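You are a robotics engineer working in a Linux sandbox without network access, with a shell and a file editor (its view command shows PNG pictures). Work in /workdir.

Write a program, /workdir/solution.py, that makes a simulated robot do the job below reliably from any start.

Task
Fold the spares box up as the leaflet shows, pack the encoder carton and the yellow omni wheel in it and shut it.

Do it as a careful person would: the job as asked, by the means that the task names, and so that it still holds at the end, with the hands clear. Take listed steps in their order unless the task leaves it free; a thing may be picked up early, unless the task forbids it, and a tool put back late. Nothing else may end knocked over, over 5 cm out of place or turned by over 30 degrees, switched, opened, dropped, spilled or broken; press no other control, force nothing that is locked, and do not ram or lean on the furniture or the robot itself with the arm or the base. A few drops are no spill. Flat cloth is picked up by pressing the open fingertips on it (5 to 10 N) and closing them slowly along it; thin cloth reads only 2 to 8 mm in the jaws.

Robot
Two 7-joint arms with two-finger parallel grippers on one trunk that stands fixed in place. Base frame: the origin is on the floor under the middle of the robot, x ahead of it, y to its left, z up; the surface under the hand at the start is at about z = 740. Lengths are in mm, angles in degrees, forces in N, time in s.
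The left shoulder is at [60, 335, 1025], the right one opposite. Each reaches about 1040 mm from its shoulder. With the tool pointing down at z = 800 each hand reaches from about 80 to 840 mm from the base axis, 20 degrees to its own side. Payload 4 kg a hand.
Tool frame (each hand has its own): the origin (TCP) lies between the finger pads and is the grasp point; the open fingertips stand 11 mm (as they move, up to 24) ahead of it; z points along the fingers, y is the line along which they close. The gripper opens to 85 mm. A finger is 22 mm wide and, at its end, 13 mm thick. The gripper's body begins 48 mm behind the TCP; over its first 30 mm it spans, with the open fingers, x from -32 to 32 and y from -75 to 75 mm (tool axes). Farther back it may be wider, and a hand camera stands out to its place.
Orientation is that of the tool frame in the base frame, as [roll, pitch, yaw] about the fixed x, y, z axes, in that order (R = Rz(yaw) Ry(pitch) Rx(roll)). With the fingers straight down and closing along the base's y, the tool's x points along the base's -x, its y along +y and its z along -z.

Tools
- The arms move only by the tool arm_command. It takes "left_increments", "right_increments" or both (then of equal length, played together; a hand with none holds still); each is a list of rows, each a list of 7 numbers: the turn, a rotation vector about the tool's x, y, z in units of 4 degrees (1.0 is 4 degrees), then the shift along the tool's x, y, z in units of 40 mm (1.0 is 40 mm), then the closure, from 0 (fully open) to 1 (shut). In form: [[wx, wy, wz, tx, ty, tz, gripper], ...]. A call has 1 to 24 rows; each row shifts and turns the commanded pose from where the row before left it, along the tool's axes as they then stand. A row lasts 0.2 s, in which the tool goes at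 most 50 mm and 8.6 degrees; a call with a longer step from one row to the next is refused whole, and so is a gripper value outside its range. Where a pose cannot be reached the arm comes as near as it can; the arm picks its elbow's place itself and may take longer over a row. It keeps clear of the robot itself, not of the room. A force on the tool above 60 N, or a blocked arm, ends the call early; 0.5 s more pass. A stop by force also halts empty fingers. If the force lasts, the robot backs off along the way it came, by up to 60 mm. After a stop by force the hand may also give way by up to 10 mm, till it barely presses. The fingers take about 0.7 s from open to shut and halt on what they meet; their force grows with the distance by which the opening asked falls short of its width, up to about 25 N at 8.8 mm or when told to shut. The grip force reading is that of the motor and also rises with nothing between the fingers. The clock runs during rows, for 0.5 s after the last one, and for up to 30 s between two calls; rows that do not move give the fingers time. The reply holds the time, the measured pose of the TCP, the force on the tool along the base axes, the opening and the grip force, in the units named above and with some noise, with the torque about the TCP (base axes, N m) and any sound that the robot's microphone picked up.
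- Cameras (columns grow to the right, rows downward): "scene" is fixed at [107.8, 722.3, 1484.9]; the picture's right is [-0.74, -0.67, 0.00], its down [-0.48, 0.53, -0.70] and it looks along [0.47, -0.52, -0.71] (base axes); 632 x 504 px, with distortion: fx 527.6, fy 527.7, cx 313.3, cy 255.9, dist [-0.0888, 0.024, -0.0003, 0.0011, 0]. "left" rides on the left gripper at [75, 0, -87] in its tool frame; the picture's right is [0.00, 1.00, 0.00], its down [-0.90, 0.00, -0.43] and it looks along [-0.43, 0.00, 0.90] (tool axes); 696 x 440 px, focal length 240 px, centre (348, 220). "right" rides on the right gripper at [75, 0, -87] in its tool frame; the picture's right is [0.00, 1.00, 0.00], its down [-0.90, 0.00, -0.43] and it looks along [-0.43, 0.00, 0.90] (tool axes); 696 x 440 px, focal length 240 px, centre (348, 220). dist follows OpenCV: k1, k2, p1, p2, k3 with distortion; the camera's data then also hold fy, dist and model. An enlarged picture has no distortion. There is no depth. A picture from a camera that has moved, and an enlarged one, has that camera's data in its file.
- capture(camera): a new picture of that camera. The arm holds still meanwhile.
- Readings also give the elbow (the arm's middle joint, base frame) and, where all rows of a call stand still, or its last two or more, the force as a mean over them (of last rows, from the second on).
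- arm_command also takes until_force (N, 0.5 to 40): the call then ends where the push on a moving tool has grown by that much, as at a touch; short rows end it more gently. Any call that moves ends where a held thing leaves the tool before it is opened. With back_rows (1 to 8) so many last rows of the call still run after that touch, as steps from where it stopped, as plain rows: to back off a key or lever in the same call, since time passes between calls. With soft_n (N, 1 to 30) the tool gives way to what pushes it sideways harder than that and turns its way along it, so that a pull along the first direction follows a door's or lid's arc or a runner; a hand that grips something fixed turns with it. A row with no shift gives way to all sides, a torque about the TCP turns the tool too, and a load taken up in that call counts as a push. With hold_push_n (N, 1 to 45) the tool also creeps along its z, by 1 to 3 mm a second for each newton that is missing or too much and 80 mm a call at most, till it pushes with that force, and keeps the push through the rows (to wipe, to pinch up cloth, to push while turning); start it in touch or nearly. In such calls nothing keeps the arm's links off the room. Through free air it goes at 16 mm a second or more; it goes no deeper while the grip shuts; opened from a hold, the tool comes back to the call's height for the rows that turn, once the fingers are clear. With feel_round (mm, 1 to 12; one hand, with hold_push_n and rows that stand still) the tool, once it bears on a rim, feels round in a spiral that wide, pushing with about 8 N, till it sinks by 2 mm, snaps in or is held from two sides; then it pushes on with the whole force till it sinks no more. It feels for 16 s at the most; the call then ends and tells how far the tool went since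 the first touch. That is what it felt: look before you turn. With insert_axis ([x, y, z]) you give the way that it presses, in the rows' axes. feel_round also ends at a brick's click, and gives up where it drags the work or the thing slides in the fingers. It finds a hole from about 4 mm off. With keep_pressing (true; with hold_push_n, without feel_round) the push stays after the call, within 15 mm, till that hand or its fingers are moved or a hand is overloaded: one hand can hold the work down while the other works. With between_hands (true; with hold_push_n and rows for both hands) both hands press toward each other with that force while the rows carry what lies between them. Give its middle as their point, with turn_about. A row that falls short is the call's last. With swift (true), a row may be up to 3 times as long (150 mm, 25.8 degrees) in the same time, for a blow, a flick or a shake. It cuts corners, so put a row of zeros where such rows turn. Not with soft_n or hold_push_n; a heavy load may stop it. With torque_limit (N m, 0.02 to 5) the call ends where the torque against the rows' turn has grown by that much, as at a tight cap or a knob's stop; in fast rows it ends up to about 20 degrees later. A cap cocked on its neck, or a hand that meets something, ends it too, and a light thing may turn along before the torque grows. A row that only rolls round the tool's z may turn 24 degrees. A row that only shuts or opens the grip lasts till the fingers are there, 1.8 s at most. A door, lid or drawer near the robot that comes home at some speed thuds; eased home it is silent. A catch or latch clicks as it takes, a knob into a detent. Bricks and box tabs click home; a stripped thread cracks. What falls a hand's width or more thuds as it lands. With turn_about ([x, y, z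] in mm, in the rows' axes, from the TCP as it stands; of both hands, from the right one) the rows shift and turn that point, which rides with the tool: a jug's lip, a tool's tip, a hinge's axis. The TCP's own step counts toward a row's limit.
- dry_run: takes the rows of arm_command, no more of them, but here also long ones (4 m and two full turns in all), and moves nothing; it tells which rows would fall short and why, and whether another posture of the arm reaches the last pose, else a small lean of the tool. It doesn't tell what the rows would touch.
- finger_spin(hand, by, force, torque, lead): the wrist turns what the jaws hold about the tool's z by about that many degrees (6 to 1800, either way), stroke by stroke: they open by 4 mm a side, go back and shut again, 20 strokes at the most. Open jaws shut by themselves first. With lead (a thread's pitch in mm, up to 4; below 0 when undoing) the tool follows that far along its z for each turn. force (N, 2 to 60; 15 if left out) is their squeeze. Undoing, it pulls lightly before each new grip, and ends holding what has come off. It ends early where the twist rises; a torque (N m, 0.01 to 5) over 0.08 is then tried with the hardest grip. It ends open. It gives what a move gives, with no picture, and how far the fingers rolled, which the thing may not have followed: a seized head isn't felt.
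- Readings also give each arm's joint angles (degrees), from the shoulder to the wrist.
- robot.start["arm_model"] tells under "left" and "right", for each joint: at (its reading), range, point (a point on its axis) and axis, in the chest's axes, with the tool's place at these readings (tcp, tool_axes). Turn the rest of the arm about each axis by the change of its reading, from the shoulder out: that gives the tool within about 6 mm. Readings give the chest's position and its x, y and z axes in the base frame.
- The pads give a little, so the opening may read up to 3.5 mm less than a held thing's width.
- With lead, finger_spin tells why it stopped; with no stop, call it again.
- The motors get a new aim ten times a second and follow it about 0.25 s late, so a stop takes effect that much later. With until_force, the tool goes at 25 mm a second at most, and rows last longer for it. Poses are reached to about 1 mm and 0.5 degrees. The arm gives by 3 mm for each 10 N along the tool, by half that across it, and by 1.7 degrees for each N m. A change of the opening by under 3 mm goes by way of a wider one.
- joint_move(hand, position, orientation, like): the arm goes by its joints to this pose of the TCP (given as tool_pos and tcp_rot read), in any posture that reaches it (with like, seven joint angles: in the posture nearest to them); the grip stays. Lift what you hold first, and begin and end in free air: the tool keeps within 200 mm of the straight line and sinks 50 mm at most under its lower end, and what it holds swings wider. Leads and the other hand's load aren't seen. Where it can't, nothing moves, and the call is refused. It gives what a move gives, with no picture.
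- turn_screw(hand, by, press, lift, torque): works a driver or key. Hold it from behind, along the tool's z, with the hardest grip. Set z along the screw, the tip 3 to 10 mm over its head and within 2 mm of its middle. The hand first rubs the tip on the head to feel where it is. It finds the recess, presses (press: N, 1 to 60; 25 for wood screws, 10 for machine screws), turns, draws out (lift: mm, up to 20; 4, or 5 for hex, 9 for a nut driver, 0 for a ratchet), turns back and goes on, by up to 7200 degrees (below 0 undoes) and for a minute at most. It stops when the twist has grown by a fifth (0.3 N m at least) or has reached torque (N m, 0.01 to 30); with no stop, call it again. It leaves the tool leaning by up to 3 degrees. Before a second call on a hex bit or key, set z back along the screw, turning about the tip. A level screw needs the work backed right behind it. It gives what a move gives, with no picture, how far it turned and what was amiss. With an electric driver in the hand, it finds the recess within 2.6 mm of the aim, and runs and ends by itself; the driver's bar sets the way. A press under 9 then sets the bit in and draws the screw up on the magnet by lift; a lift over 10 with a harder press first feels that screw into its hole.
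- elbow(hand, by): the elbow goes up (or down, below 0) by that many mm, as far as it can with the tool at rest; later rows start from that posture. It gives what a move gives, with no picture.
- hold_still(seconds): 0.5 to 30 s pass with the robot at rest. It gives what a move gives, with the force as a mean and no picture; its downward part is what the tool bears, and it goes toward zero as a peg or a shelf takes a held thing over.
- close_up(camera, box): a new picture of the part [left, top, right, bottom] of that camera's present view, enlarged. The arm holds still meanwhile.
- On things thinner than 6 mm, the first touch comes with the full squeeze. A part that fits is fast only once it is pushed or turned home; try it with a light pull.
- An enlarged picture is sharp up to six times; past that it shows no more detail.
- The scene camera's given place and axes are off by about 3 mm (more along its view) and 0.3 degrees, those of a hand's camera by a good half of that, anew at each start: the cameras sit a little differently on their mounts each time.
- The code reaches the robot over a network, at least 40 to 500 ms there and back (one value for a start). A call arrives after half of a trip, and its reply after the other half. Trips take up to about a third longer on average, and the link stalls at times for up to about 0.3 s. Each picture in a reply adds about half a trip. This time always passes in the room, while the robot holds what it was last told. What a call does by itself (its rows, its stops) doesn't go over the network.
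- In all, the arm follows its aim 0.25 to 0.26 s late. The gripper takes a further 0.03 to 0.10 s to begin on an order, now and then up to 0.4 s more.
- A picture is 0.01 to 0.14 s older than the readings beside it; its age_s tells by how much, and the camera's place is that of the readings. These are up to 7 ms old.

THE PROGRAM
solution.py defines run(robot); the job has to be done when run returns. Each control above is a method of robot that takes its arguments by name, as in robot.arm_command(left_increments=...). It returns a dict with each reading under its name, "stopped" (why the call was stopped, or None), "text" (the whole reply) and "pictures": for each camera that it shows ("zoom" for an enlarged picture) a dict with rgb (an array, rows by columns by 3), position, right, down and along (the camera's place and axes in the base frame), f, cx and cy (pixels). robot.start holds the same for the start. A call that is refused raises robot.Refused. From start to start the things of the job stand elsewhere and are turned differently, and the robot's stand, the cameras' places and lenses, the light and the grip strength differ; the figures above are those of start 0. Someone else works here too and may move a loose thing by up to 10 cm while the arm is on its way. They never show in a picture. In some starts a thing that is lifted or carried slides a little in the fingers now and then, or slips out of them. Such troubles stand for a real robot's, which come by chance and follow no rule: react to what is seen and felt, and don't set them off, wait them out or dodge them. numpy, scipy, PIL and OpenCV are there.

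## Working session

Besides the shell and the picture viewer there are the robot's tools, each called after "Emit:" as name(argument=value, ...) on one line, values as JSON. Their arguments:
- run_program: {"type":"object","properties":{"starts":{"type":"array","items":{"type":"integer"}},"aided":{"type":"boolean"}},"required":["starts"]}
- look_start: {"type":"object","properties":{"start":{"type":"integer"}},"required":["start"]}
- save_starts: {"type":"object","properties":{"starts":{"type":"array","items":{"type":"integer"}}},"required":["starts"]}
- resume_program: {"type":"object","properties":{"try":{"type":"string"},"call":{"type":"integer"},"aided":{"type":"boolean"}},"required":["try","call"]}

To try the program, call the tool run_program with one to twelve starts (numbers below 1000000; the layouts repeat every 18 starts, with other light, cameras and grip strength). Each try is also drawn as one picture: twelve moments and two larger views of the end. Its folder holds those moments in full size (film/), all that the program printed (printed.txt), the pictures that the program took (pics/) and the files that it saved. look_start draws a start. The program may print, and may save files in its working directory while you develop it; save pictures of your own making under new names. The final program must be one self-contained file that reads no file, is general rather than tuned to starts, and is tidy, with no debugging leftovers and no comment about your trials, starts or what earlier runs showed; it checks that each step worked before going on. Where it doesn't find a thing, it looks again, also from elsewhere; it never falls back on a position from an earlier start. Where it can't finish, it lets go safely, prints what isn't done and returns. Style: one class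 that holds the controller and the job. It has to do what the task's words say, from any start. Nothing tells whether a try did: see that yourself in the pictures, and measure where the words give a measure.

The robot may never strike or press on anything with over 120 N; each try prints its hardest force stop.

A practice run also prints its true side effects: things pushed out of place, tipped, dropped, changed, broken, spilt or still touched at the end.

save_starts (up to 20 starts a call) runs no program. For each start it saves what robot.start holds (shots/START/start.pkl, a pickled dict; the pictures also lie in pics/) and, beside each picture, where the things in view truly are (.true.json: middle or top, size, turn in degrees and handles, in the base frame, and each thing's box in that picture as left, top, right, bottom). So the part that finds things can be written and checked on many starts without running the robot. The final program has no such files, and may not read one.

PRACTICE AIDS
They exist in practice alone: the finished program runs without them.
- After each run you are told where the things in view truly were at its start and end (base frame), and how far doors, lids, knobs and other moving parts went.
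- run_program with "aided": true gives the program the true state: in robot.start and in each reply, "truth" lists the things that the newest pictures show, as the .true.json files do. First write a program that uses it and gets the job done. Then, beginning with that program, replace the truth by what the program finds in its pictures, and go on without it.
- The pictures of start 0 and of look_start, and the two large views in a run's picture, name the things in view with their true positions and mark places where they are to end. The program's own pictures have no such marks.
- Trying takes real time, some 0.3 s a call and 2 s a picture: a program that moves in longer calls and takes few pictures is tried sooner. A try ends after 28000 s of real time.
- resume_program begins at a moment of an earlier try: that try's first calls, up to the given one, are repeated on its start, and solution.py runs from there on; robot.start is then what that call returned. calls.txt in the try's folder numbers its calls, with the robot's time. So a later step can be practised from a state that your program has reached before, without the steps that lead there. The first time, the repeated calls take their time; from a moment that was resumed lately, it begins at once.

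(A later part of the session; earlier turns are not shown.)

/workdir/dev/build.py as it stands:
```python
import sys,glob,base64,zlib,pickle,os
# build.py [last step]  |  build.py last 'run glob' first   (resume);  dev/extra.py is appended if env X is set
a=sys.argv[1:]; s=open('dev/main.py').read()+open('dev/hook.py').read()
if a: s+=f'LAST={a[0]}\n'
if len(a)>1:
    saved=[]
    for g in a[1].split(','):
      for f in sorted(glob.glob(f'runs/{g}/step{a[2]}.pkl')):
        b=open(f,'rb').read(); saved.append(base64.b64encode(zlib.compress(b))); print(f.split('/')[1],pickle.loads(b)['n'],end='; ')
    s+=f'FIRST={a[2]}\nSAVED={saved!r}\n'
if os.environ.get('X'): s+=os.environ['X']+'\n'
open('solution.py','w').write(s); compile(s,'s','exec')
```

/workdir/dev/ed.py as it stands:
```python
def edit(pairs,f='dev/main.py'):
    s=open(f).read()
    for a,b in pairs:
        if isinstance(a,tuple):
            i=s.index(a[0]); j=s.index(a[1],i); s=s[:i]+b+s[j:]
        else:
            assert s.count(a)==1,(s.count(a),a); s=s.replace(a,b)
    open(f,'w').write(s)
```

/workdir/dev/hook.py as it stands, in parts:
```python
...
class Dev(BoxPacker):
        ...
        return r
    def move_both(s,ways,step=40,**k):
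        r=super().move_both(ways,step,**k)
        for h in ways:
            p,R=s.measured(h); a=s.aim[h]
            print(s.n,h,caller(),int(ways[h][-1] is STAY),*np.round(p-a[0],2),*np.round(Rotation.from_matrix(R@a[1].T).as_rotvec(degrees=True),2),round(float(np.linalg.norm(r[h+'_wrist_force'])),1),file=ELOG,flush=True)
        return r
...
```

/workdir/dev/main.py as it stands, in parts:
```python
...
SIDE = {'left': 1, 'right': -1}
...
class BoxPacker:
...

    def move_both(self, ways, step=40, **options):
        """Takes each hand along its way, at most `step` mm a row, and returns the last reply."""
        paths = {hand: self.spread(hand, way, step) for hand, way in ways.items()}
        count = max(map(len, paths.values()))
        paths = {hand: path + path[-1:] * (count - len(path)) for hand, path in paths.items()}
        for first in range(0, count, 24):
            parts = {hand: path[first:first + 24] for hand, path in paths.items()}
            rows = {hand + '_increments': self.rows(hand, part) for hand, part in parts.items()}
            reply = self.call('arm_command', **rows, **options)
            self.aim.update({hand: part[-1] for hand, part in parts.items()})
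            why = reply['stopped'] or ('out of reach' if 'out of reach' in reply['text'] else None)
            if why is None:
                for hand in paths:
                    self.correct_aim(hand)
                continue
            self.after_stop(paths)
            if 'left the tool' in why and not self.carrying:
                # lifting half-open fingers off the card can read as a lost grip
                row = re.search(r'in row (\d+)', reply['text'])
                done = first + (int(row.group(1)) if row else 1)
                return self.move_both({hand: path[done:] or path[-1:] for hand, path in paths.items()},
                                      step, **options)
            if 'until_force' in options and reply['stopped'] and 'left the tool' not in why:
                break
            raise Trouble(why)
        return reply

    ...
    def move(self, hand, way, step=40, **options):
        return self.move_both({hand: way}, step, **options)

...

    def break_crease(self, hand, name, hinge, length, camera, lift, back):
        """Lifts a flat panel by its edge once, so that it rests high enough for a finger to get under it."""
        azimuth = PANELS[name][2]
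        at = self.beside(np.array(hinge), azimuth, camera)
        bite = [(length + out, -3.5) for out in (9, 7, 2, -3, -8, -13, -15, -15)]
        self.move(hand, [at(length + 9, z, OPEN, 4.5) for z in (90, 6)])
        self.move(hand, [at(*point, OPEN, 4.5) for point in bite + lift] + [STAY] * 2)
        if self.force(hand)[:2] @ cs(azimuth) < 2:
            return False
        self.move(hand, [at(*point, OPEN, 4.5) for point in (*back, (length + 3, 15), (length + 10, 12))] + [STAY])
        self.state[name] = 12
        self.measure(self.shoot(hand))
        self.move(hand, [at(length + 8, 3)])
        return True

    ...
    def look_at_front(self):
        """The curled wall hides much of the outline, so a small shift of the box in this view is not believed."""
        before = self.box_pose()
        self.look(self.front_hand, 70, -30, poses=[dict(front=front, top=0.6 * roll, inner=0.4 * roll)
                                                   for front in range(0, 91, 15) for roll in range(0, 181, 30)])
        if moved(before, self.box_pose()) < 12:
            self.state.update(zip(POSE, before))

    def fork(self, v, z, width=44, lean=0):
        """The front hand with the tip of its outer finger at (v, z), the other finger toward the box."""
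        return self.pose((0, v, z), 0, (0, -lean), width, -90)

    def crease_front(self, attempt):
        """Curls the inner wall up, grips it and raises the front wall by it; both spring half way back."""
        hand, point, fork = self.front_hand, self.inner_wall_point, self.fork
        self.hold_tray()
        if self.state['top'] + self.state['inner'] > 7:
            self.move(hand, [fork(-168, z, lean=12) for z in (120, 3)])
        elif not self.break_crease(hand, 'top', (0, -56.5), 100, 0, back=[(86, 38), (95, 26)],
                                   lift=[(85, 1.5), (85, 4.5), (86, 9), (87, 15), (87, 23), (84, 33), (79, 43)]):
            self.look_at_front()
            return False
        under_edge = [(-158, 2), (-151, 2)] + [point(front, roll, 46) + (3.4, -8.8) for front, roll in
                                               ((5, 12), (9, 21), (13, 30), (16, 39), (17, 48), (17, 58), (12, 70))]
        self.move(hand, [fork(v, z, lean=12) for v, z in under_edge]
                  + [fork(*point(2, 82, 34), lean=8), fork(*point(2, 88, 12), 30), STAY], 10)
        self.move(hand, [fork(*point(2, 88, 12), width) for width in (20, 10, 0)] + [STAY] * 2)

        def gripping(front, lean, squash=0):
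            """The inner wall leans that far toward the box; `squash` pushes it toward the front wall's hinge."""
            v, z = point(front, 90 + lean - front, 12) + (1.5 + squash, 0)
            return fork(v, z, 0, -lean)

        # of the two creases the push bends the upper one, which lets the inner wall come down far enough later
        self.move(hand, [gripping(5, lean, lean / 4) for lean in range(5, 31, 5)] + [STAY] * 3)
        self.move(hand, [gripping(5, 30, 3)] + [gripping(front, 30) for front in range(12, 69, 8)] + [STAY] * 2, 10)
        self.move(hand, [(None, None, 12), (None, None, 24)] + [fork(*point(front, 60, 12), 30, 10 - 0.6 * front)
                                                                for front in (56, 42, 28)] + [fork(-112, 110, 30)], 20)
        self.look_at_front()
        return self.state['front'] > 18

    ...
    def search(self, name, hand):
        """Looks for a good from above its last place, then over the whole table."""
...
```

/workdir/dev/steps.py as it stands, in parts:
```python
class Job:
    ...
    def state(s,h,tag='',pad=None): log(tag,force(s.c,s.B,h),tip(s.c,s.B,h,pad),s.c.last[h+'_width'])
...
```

View /workdir/runs/058_start15/film.png

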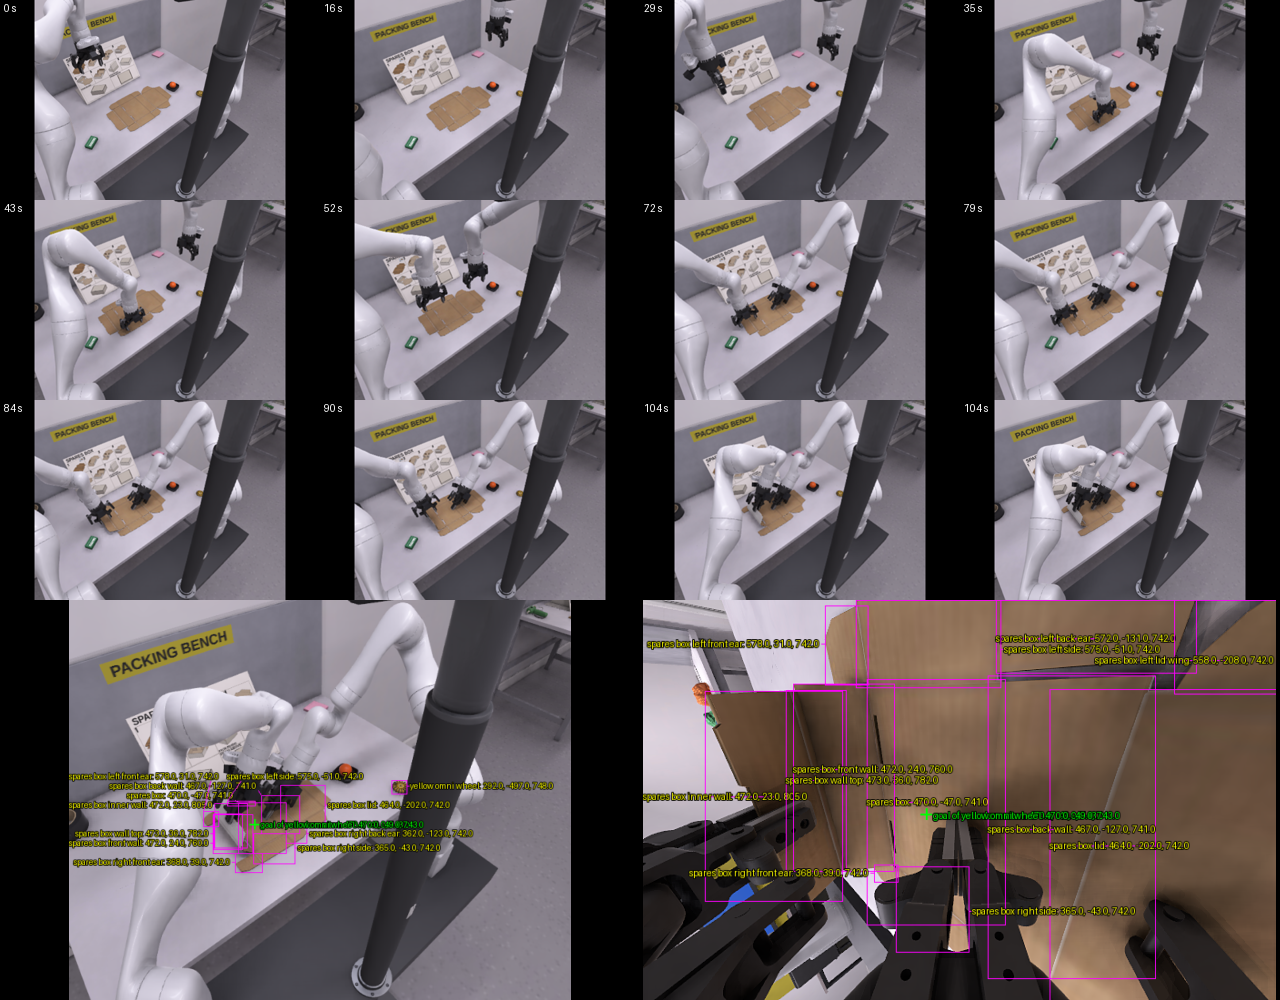

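```bash
cd /workdir && cat > /tmp/e.py <<'E'
import sys; sys.path.insert(0,'dev')
from ed import edit
edit([
("def break_crease(self, hand, name, hinge, length, camera, lift, back):","def break_crease(self, hand, name, hinge, length, camera, lift, back, rest=12):"),
("self.state[name] = 12\n","self.state[name] = rest\n"),
(("        if self.state['top'] + self.state['inner'] > 7:","        self.move(hand, [fork(v, z, lean=12) for v, z in under_edge]"),
"""        # the edge rises so steeply that the front wall lifts too; then the crease next to that wall gives way first
        lift = [(85, 1.5), (85, 4.5), (86, 9), (87, 15), (87, 23), (84, 33), (79, 42), (74, 45), (69, 47)]
        if self.state['top'] + self.state['inner'] > 10:
            self.move(hand, [fork(-168, z, lean=12) for z in (120, 3)])
        elif not self.break_crease(hand, 'top', (0, -56.5), 100, 0, lift, [(77, 43), (87, 36), (96, 25)], 20):
            self.look_at_front()
            return False
        under_edge = [(-158, 2), (-151, 3)] + [point(front, roll, 46) + (3.4, -15) for front, roll in
                                               ((1, 30), (2, 40), (3, 50), (3, 61), (3, 72))]
"""),
("        # of the two creases the push bends the upper one, which lets the inner wall come down far enough later\n",""),
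("    def move_both(self, ways, step=40, **options):","    def move_both(self, ways, step=40, restarts=4, **options):"),
(("            if 'left the tool' in why and not self.carrying:","            if 'until_force' in options"),
"""            # half-open fingers that leave the card can read as a lost grip, and a pinning hand can be jolted
            lost = 'left the tool' in why
            elsewhere = any(f'({hand} hand)' in why for hand in SIDE if hand not in paths)
            if restarts and (elsewhere or lost and not self.carrying):
                row = re.search(r'in row (\\d+)', reply['text'])
                done = first + (int(row.group(1)) if row else 1)
                return self.move_both({hand: path[done:] or path[-1:] for hand, path in paths.items()},
                                      step, restarts - 1, **options)
"""),
("and reply['stopped'] and 'left the tool' not in why:","and reply['stopped'] and not lost:"),
])
edit([("def move_both(s,ways,step=40,**k):\n        r=super().move_both(ways,step,**k)","def move_both(s,ways,*a,**k):\n        r=super().move_both(ways,*a,**k)")],'dev/hook.py')
E
python3 /tmp/e.py && X="TRACE={n:['front','top','inner'] for n in ('break_crease','crease_front','close_front','lock_front')}" python3 dev/build.py 4; grep -h "left the tool" runs/057_*/log.txt | head -3; sed -n 1,5p runs/057_start9/calls.txt
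```

```text
1 1.2 s arm_command
2 13.9 s joint_move
3 25.9 s joint_move
4 26.6 s arm_command
5 27.5 s arm_command
```

Emit:
run_program(starts=[10,15,16,17,11,21], aided=true)

```text
start 10: the program ran to its end; ended at 375 s after 221 calls; force stops 0; side effects: none; picture: runs/059_start10/film.png
truly, at the start (base frame, mm): spares box middle [478.0, 19.0, 741.0], turned -165.0 degrees; encoder carton middle [619.0, 439.0, 749.0], turned 108.0 degrees; spares box inside top [478.0, 17.0, 743.0], turned -165.0 degrees; yellow omni wheel middle [452.0, -339.0, 748.0], turned -55.0 degrees; spares box lid flap middle [535.0, -200.0, 741.0], turned to 0.0 degrees (shut 90.0, open 0.0); spares box lid middle [517.0, -132.0, 741.0], turned to -0.0 degrees (shut 90.0, open 0.0); spares box right lid wing middle [427.0, -158.0, 741.0], turned to 0.0 degrees (shut 90.0, open 0.0); spares box inner wall middle [444.0, 148.0, 741.0], turned to 0.0 degrees (shut 90.0, open 0.0); spares box left lid wing middle [608.0, -111.0, 741.0], turned to 0.0 degrees (shut 90.0, open 0.0); spares box wall top middle [451.0, 122.0, 741.0], turned to -0.0 degrees (shut 90.0, open 0.0); spares box back wall middle [498.0, -59.0, 741.0], turned to -0.0 degrees (shut 90.0, open 0.0); orange ball middle [630.0, -300.0, 765.0], turned 102.0 degrees; spares box left front ear middle [559.0, 125.0, 741.0], turned to -0.0 degrees (shut 90.0, open 0.0); spares box front wall middle [458.0, 96.0, 741.0], turned to -0.0 degrees (shut 90.0, open 0.0); spares box right back ear middle [396.0, -85.0, 741.0], turned to 0.0 degrees (shut 90.0, open 0.0); ball dish middle [630.0, -300.0, 749.0], turned -81.0 degrees
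truly, at the end (base frame, mm): spares box middle [495.0, 0.0, 741.0], turned 179.0 degrees; encoder carton middle [619.0, 439.0, 749.0], turned 108.0 degrees; spares box inside top [495.0, -2.0, 743.0], turned 179.0 degrees; yellow omni wheel middle [452.0, -339.0, 748.0], turned -55.0 degrees; orange ball middle [630.0, -300.0, 765.0], turned 102.0 degrees; spares box lid flap middle [492.0, -226.0, 742.0], turned to 0.0 degrees (shut 90.0, open 0.0); ball dish middle [630.0, -300.0, 749.0], turned -81.0 degrees; spares box right lid wing middle [399.0, -157.0, 742.0], turned to 0.0 degrees (shut 90.0, open 0.0); spares box lid middle [493.0, -156.0, 742.0], turned to -0.1 degrees (shut 90.0, open 0.0); spares box left lid wing middle [587.0, -159.0, 742.0], turned to -0.0 degrees (shut 90.0, open 0.0)
truly, parts that move: spares box lid flap turns from 90 (shut) to 0 (open) degrees: 0 at the start, 0 to 0 on the way, 0 at the end; spares box lid turns from 90 (shut) to 0 (open) degrees: -0 at the start, -0.6 to -0 on the way, -0.1 at the end; spares box right lid wing turns from 90 (shut) to 0 (open) degrees: 0 at the start, 0 to 0 on the way, 0 at the end; spares box inner wall turns from 90 (shut) to 0 (open) degrees: 0 at the start, 0 to 108.8 on the way, 97.7 at the end; spares box left lid wing turns from 90 (shut) to 0 (open) degrees: 0 at the start, 0 to 0 on the way, -0 at the end; spares box wall top turns from 90 (shut) to 0 (open) degrees: -0 at the start, -0 to 104.6 on the way, 81.3 at the end; spares box back wall turns from 90 (shut) to 0 (open) degrees: -0 at the start, -0.1 to 3.7 on the way, 0.1 at the end; spares box left front ear turns from 90 (shut) to 0 (open) degrees: -0 at the start, -27.7 to 155.2 on the way, 89.6 at the end
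The box is folded, packed and shut.

start 15: the program ran to its end; ended at 325 s after 158 calls; force stops 0; side effects: none; picture: runs/059_start15/film.png
truly, at the start (base frame, mm): spares box middle [464.0, -99.0, 741.0], turned 180.0 degrees; encoder carton middle [416.0, 211.0, 749.0], turned 123.0 degrees; spares box inside top [464.0, -101.0, 743.0], turned 180.0 degrees; yellow omni wheel middle [292.0, -497.0, 748.0], turned 161.0 degrees; spares box left front ear middle [569.0, -17.0, 741.0], turned to -0.0 degrees (shut 90.0, open 0.0); spares box inner wall middle [464.0, 34.0, 741.0], turned to 0.0 degrees (shut 90.0, open 0.0); spares box wall top middle [464.0, 8.0, 741.0], turned to -0.0 degrees (shut 90.0, open 0.0); spares box front wall middle [464.0, -19.0, 741.0], turned to -0.0 degrees (shut 90.0, open 0.0); spares box left side middle [569.0, -99.0, 741.0], turned to -0.0 degrees (shut 90.0, open 0.0); leaflet middle [787.0, -97.0, 873.0], turned -88.0 degrees; spares box right front ear middle [359.0, -17.0, 741.0], turned to -0.0 degrees (shut 90.0, open 0.0); spares box left back ear middle [569.0, -179.0, 741.0], turned to 0.0 degrees (shut 90.0, open 0.0); spares box right side middle [359.0, -99.0, 741.0], turned to -0.0 degrees (shut 90.0, open 0.0); spares box back wall middle [464.0, -179.0, 741.0], turned to -0.0 degrees (shut 90.0, open 0.0); orange ball middle [456.0, -405.0, 765.0], turned 106.0 degrees; spares box right back ear middle [359.0, -179.0, 741.0], turned to 0.0 degrees (shut 90.0, open 0.0)
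truly, at the end (base frame, mm): spares box middle [473.0, -41.0, 741.0], turned 178.0 degrees; encoder carton middle [416.0, 211.0, 749.0], turned 123.0 degrees; spares box inside top [473.0, -42.0, 743.0], turned 178.0 degrees; yellow omni wheel middle [292.0, -497.0, 748.0], turned 161.0 degrees; orange ball middle [456.0, -405.0, 765.0], turned 106.0 degrees; ball dish middle [456.0, -405.0, 749.0], turned -77.0 degrees; spares box lid flap middle [466.0, -266.0, 742.0], turned to -0.0 degrees (shut 90.0, open 0.0); spares box lid middle [468.0, -196.0, 742.0], turned to -0.1 degrees (shut 90.0, open 0.0); spares box right lid wing middle [374.0, -195.0, 742.0], turned to 0.0 degrees (shut 90.0, open 0.0); spares box left lid wing middle [562.0, -201.0, 742.0], turned to 0.0 degrees (shut 90.0, open 0.0); spares box back wall middle [471.0, -121.0, 742.0], turned to 0.0 degrees (shut 90.0, open 0.0); spares box right back ear middle [416.0, -95.0, 765.0], turned to 84.5 degrees (shut 90.0, open 0.0); spares box left back ear middle [527.0, -97.0, 765.0], turned to 86.2 degrees (shut 90.0, open 0.0)
truly, parts that move: spares box left front ear turns from 90 (shut) to 0 (open) degrees: -0 at the start, -27 to 156.7 on the way, 89.6 at the end; spares box inner wall turns from 90 (shut) to 0 (open) degrees: 0 at the start, -1.5 to 109.4 on the way, 96.4 at the end; spares box wall top turns from 90 (shut) to 0 (open) degrees: -0 at the start, -0 to 102.6 on the way, 82.6 at the end; spares box front wall turns from 90 (shut) to 0 (open) degrees: -0 at the start, -0.1 to 90.6 on the way, 89.4 at the end; spares box left side turns from 90 (shut) to 0 (open) degrees: -0 at the start, -0 to 145.9 on the way, 89.3 at the end; spares box right front ear turns from 90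 (shut) to 0 (open) degrees: -0 at the start, -50.5 to 157.1 on the way, 89.6 at the end; spares box left back ear turns from 90 (shut) to 0 (open) degrees: 0 at the start, -27 to 158 on the way, 86.2 at the end; spares box right side turns from 90 (shut) to 0 (open) degrees: -0 at the start, -0 to 152.3 on the way, 90.1 at the end
The box is folded, packed and shut.

start 16: the program ran to its end; ended at 294 s after 147 calls; force stops 0; side effects: none; picture: runs/059_start16/film.png
truly, at the start (base frame, mm): spares box middle [482.0, 30.0, 741.0], turned 9.0 degrees; encoder carton middle [577.0, 352.0, 749.0], turned -125.0 degrees; spares box inside top [482.0, 31.0, 743.0], turned 9.0 degrees; yellow omni wheel middle [664.0, -135.0, 748.0], turned -31.0 degrees; spares box inner wall middle [502.0, -102.0, 741.0], turned to 0.0 degrees (shut 90.0, open 0.0); spares box wall top middle [498.0, -76.0, 741.0], turned to -0.0 degrees (shut 90.0, open 0.0); spares box front wall middle [494.0, -50.0, 741.0], turned to -0.0 degrees (shut 90.0, open 0.0); spares box right front ear middle [599.0, -36.0, 741.0], turned to -0.0 degrees (shut 90.0, open 0.0); spares box left front ear middle [391.0, -67.0, 741.0], turned to -0.0 degrees (shut 90.0, open 0.0); spares box right side middle [586.0, 46.0, 741.0], turned to -0.0 degrees (shut 90.0, open 0.0); spares box left side middle [378.0, 14.0, 741.0], turned to -0.0 degrees (shut 90.0, open 0.0); orange ball middle [670.0, -280.0, 765.0], turned 106.0 degrees; spares box lid flap middle [448.0, 253.0, 741.0], turned to 0.0 degrees (shut 90.0, open 0.0); spares box back wall middle [470.0, 109.0, 741.0], turned to -0.0 degrees (shut 90.0, open 0.0); ball dish middle [670.0, -280.0, 749.0], turned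 -77.0 degrees; spares box right back ear middle [574.0, 124.0, 741.0], turned to 0.0 degrees (shut 90.0, open 0.0)
truly, at the end (base frame, mm): spares box middle [497.0, 24.0, 741.0], turned 1.0 degrees; encoder carton middle [577.0, 352.0, 749.0], turned -125.0 degrees; spares box inside top [497.0, 26.0, 743.0], turned 1.0 degrees; yellow omni wheel middle [664.0, -135.0, 748.0], turned -31.0 degrees; spares box lid flap middle [494.0, 250.0, 742.0], turned to -0.0 degrees (shut 90.0, open 0.0); spares box left lid wing middle [401.0, 181.0, 742.0], turned to -0.0 degrees (shut 90.0, open 0.0); orange ball middle [670.0, -280.0, 765.0], turned 106.0 degrees; spares box lid middle [495.0, 179.0, 742.0], turned to -0.1 degrees (shut 90.0, open 0.0); ball dish middle [670.0, -280.0, 749.0], turned -77.0 degrees; spares box right lid wing middle [589.0, 183.0, 742.0], turned to 0.0 degrees (shut 90.0, open 0.0); spares box back wall middle [496.0, 104.0, 742.0], turned to 0.0 degrees (shut 90.0, open 0.0); spares box left back ear middle [441.0, 79.0, 765.0], turned to 84.6 degrees (shut 90.0, open 0.0)
truly, parts that move: spares box inner wall turns from 90 (shut) to 0 (open) degrees: 0 at the start, 0 to 109.9 on the way, 97.6 at the end; spares box wall top turns from 90 (shut) to 0 (open) degrees: -0 at the start, -0 to 104.3 on the way, 81.5 at the end; spares box front wall turns from 90 (shut) to 0 (open) degrees: -0 at the start, -0.1 to 90.2 on the way, 89.4 at the end; spares box right front ear turns from 90 (shut) to 0 (open) degrees: -0 at the start, -25.5 to 154.9 on the way, 89.6 at the end; spares box left front ear turns from 90 (shut) to 0 (open) degrees: -0 at the start, -41.9 to 156.2 on the way, 89.6 at the end; spares box right side turns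 from 90 (shut) to 0 (open) degrees: -0 at the start, -0 to 145.3 on the way, 89.9 at the end; spares box left side turns from 90 (shut) to 0 (open) degrees: -0 at the start, -0 to 150.1 on the way, 90.1 at the end; spares box lid flap turns from 90 (shut) to 0 (open) degrees: 0 at the start, 0 to 0 on the way, -0 at the end
The box is folded, packed and shut.

start 17: the program ran to its end; ended at 336 s after 149 calls; force stops 0; side effects: none; picture: runs/059_start17/film.png
truly, at the start (base frame, mm): spares box middle [351.0, -15.0, 741.0], turned -28.0 degrees; encoder carton middle [327.0, 329.0, 749.0], turned 38.0 degrees; spares box inside top [352.0, -13.0, 743.0], turned -28.0 degrees; yellow omni wheel middle [371.0, -308.0, 748.0], turned -48.0 degrees; spares box lid flap middle [456.0, 185.0, 741.0], turned to 0.0 degrees (shut 90.0, open 0.0); spares box lid middle [423.0, 123.0, 741.0], turned to -0.0 degrees (shut 90.0, open 0.0); spares box right lid wing middle [508.0, 81.0, 741.0], turned to 0.0 degrees (shut 90.0, open 0.0); orange ball middle [609.0, -373.0, 765.0], turned 87.0 degrees; spares box left lid wing middle [342.0, 169.0, 741.0], turned to 0.0 degrees (shut 90.0, open 0.0); spares box back wall middle [389.0, 56.0, 741.0], turned to -0.0 degrees (shut 90.0, open 0.0); ball dish middle [609.0, -373.0, 749.0], turned -96.0 degrees; spares box right back ear middle [481.0, 7.0, 741.0], turned to 0.0 degrees (shut 90.0, open 0.0); spares box left back ear middle [295.0, 105.0, 741.0], turned to 0.0 degrees (shut 90.0, open 0.0); spares box right front ear middle [406.0, -136.0, 741.0], turned to -0.0 degrees (shut 90.0, open 0.0); leaflet middle [767.0, 4.0, 873.0], turned -90.0 degrees; spares box right side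 middle [444.0, -64.0, 741.0], turned to -0.0 degrees (shut 90.0, open 0.0)
truly, at the end (base frame, mm): spares box middle [465.0, 1.0, 741.0], turned 0.0 degrees; encoder carton middle [327.0, 329.0, 749.0], turned 38.0 degrees; spares box inside top [465.0, 2.0, 743.0], turned 0.0 degrees; yellow omni wheel middle [371.0, -308.0, 748.0], turned -48.0 degrees; orange ball middle [609.0, -373.0, 765.0], turned 87.0 degrees; ball dish middle [609.0, -373.0, 749.0], turned -96.0 degrees; spares box lid flap middle [466.0, 226.0, 742.0], turned to 0.0 degrees (shut 90.0, open 0.0); spares box left lid wing middle [372.0, 159.0, 742.0], turned to 0.0 degrees (shut 90.0, open 0.0); spares box lid middle [466.0, 156.0, 742.0], turned to -0.1 degrees (shut 90.0, open 0.0); spares box right lid wing middle [559.0, 158.0, 742.0], turned to 0.0 degrees (shut 90.0, open 0.0); duct tape middle [780.0, 450.0, 764.0], turned -90.0 degrees; sticky notes middle [790.0, -550.0, 745.0], turned -76.0 degrees
truly, parts that move: spares box lid flap turns from 90 (shut) to 0 (open) degrees: 0 at the start, 0 to 0 on the way, 0 at the end; spares box lid turns from 90 (shut) to 0 (open) degrees: -0 at the start, -0.2 to -0 on the way, -0.1 at the end; spares box right lid wing turns from 90 (shut) to 0 (open) degrees: 0 at the start, 0 to 0 on the way, 0 at the end; spares box left lid wing turns from 90 (shut) to 0 (open) degrees: 0 at the start, 0 to 0.1 on the way, 0 at the end; spares box back wall turns from 90 (shut) to 0 (open) degrees: -0 at the start, -0.1 to 3.8 on the way, 0.1 at the end; spares box right back ear turns from 90 (shut) to 0 (open) degrees: 0 at the start, -27.9 to 155.8 on the way, 85.2 at the end; spares box left back ear turns from 90 (shut) to 0 (open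) degrees: 0 at the start, -48.5 to 156.8 on the way, 85.8 at the end; spares box right front ear turns from 90 (shut) to 0 (open) degrees: -0 at the start, -27.9 to 155.9 on the way, 89.6 at the end
The box is folded, packed and shut.

start 11: the program ran to its end; ended at 334 s after 171 calls; force stops 0; side effects: none; picture: runs/059_start11/film.png
truly, at the start (base frame, mm): spares box middle [634.0, -141.0, 741.0], turned 171.0 degrees; encoder carton middle [490.0, 129.0, 749.0], turned 128.0 degrees; spares box inside top [634.0, -143.0, 743.0], turned 171.0 degrees; yellow omni wheel middle [428.0, -453.0, 748.0], turned -144.0 degrees; orange ball middle [565.0, -462.0, 765.0], turned 126.0 degrees; ball dish middle [565.0, -462.0, 749.0], turned -57.0 degrees; spares box lid flap middle [598.0, -364.0, 741.0], turned to 0.0 degrees (shut 90.0, open 0.0); spares box right lid wing middle [517.0, -282.0, 741.0], turned to 0.0 degrees (shut 90.0, open 0.0); spares box lid middle [610.0, -295.0, 741.0], turned to -0.0 degrees (shut 90.0, open 0.0); spares box right front ear middle [544.0, -43.0, 741.0], turned to -0.0 degrees (shut 90.0, open 0.0); spares box inner wall middle [656.0, -9.0, 741.0], turned to 0.0 degrees (shut 90.0, open 0.0); spares box wall top middle [651.0, -36.0, 741.0], turned to -0.0 degrees (shut 90.0, open 0.0); spares box right back ear middle [518.0, -203.0, 741.0], turned to 0.0 degrees (shut 90.0, open 0.0); spares box front wall middle [647.0, -62.0, 741.0], turned to -0.0 degrees (shut 90.0, open 0.0); spares box right side middle [531.0, -125.0, 741.0], turned to -0.0 degrees (shut 90.0, open 0.0); spares box back wall middle [622.0, -221.0, 741.0], turned to -0.0 degrees (shut 90.0, open 0.0)
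truly, at the end (base frame, mm): spares box middle [497.0, -2.0, 741.0], turned 180.0 degrees; encoder carton middle [489.0, 277.0, 749.0], turned 128.0 degrees; spares box inside top [497.0, -4.0, 743.0], turned 180.0 degrees; yellow omni wheel middle [428.0, -453.0, 748.0], turned -144.0 degrees; orange ball middle [565.0, -462.0, 765.0], turned 126.0 degrees; ball dish middle [565.0, -462.0, 749.0], turned -57.0 degrees; spares box lid flap middle [496.0, -228.0, 742.0], turned to 0.0 degrees (shut 90.0, open 0.0); spares box right lid wing middle [402.0, -159.0, 742.0], turned to 0.1 degrees (shut 90.0, open 0.0); spares box lid middle [496.0, -157.0, 742.0], turned to -0.1 degrees (shut 90.0, open 0.0); spares box left lid wing middle [590.0, -161.0, 742.0], turned to 0.0 degrees (shut 90.0, open 0.0)
truly, parts that move: spares box lid flap turns from 90 (shut) to 0 (open) degrees: 0 at the start, 0 to 0 on the way, 0 at the end; spares box right lid wing turns from 90 (shut) to 0 (open) degrees: 0 at the start, 0 to 0.1 on the way, 0.1 at the end; spares box lid turns from 90 (shut) to 0 (open) degrees: -0 at the start, -0.2 to -0 on the way, -0.1 at the end; spares box right front ear turns from 90 (shut) to 0 (open) degrees: -0 at the start, -53 to 157.7 on the way, 89.6 at the end; spares box inner wall turns from 90 (shut) to 0 (open) degrees: 0 at the start, -0.5 to 108.8 on the way, 97.5 at the end; spares box wall top turns from 90 (shut) to 0 (open) degrees: -0 at the start, -0 to 100 on the way, 81.6 at the end; spares box right back ear turns from 90 (shut) to 0 (open) degrees: 0 at the start, -53 to 154.8 on the way, 86.1 at the end; spares box front wall turns from 90 (shut) to 0 (open) degrees: -0 at the start, -0.1 to 89.9 on the way, 89.4 at the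 end
The box is folded, packed and shut.

start 21: the program ran to its end; ended at 337 s after 154 calls; force stops 0; side effects: none; picture: runs/059_start21/film.png
truly, at the start (base frame, mm): spares box middle [471.0, 153.0, 741.0], turned -179.0 degrees; encoder carton middle [464.0, 374.0, 749.0], turned -167.0 degrees; spares box inside top [471.0, 151.0, 743.0], turned -179.0 degrees; yellow omni wheel middle [336.0, -240.0, 748.0], turned 156.0 degrees; spares box inner wall middle [468.0, 287.0, 741.0], turned to 0.0 degrees (shut 90.0, open 0.0); spares box right lid wing middle [381.0, -7.0, 741.0], turned to 0.0 degrees (shut 90.0, open 0.0); spares box wall top middle [468.0, 260.0, 741.0], turned to -0.0 degrees (shut 90.0, open 0.0); leaflet middle [714.0, 240.0, 873.0], turned -85.0 degrees; spares box left front ear middle [574.0, 238.0, 741.0], turned to -0.0 degrees (shut 90.0, open 0.0); spares box front wall middle [469.0, 233.0, 741.0], turned to -0.0 degrees (shut 90.0, open 0.0); spares box lid flap middle [477.0, -73.0, 741.0], turned to 0.0 degrees (shut 90.0, open 0.0); spares box lid middle [475.0, -2.0, 741.0], turned to -0.0 degrees (shut 90.0, open 0.0); spares box right back ear middle [368.0, 71.0, 741.0], turned to 0.0 degrees (shut 90.0, open 0.0); spares box back wall middle [473.0, 73.0, 741.0], turned to -0.0 degrees (shut 90.0, open 0.0); spares box right front ear middle [364.0, 233.0, 741.0], turned to -0.0 degrees (shut 90.0, open 0.0); spares box right side middle [366.0, 150.0, 741.0], turned to -0.0 degrees (shut 90.0, open 0.0)
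truly, at the end (base frame, mm): spares box middle [446.0, 92.0, 741.0], turned 180.0 degrees; encoder carton middle [464.0, 374.0, 749.0], turned -167.0 degrees; spares box inside top [446.0, 90.0, 743.0], turned 180.0 degrees; yellow omni wheel middle [336.0, -240.0, 748.0], turned 156.0 degrees; spares box wall top middle [446.0, 145.0, 789.0], turned to 83.9 degrees (shut 90.0, open 0.0); spares box front wall middle [446.0, 149.0, 765.0], turned to 89.4 degrees (shut 90.0, open 0.0); spares box inner wall middle [446.0, 141.0, 766.0], turned to 95.2 degrees (shut 90.0, open 0.0); leaflet middle [719.0, 240.0, 873.0], turned -85.0 degrees; spares box lid flap middle [445.0, -134.0, 741.0], turned to 0.0 degrees (shut 90.0, open 0.0); spares box right side middle [364.0, 92.0, 765.0], turned to 89.6 degrees (shut 90.0, open 0.0); orange ball middle [635.0, -145.0, 765.0], turned 105.0 degrees; spares box left side middle [528.0, 91.0, 765.0], turned to 89.0 degrees (shut 90.0, open 0.0)
truly, parts that move: spares box inner wall turns from 90 (shut) to 0 (open) degrees: 0 at the start, 0 to 109.9 on the way, 95.2 at the end; spares box right lid wing turns from 90 (shut) to 0 (open) degrees: 0 at the start, 0 to 0 on the way, 0 at the end; spares box wall top turns from 90 (shut) to 0 (open) degrees: -0 at the start, -0 to 101.4 on the way, 83.9 at the end; spares box left front ear turns from 90 (shut) to 0 (open) degrees: -0 at the start, -27.9 to 155.4 on the way, 89.6 at the end; spares box front wall turns from 90 (shut) to 0 (open) degrees: -0 at the start, -0.1 to 90 on the way, 89.4 at the end; spares box lid flap turns from 90 (shut) to 0 (open) degrees: 0 at the start, 0 to 0 on the way, 0 at the end; spares box lid turns from 90 (shut) to 0 (open) degrees: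 -0 at the start, -0.2 to -0 on the way, -0 at the end; spares box right back ear turns from 90 (shut) to 0 (open) degrees: 0 at the start, -46.7 to 155.3 on the way, 85 at the end
The box is folded, packed and shut.
```

```bash
cd /workdir && python3 dev/sum.py 059 2>&1 | head -150
```

```text
## 059_start10 The box is folded, packed and shut.
    cal [490.4 -3.8 269.3] 63s S-=89/88 S+=86/85 E+-=82/84 E--=84/86 E++=87/85 E-+=88/86 front=28/31 top=33 inner=27/2 front=38/52 top=75/55 inner=53/50 ERR@158[-1.  -3.1  0.2] 
    RETRY lock_front () 1
    front=89/90 top=111/70 inner=71/107 
    RETRY lock_front () 2
   
## 059_start11 The box is folded, packed and shut.
    cal [491.6 -5.9 269.7] 92s S-=89/89 S-=75/89 S+=87/86 E+-=83/85 E--=84/86 E++=87/84 E-+=88/86 front=-0/-0 top=5/11 inner=9 
    RETRY crease_front () 1
    front=29/33 top=32 inner=27/3
## 059_start15 The box is folded, packed and shut.
    cal [470.1 -44.2 267.6] 57s S-=89/89 S-=79/89 S+=86/85 E+-=83/86 E--=84/86 E++=89/86 E-+=87/85 front=0/-0 top=5/11 inner=5 
    RETRY crease_front () 1
    top=3/15 inner=9/1 front=30/33 top=31 inner=29/2
## 059_start16 The box is folded, packed and shut.
    cal [491.3 26.  90.8] 60s S-=88/87 S-=80/87 S+=86/85 E+-=83/84 E--=84/85 E++=86/84 E-+=87/85 front=26/29 top=32 inner=28/3
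## 059_start17 The box is folded, packed and shut.
    cal [459.1  3.3 89.7] 67s S-=89/88 S+=87/86 E+-=84/85 E--=85/87 E++=87/85 E-+=87/86 front=0/0 top=2/10 inner=8 
    RETRY crease_front () 1
    front=28/32 top=32 inner=28/2 ERR@122[-0.7  3.5 -0.5]
## 059_start21 The box is folded, packed and shut.
    cal [440.7 90.9 269.6] 62s S-=89/88 S+=87/86 E+-=83/85 E--=87/87 E++=88/86 E-+=88/85 front=29/33 top=33 inner=29/3
```

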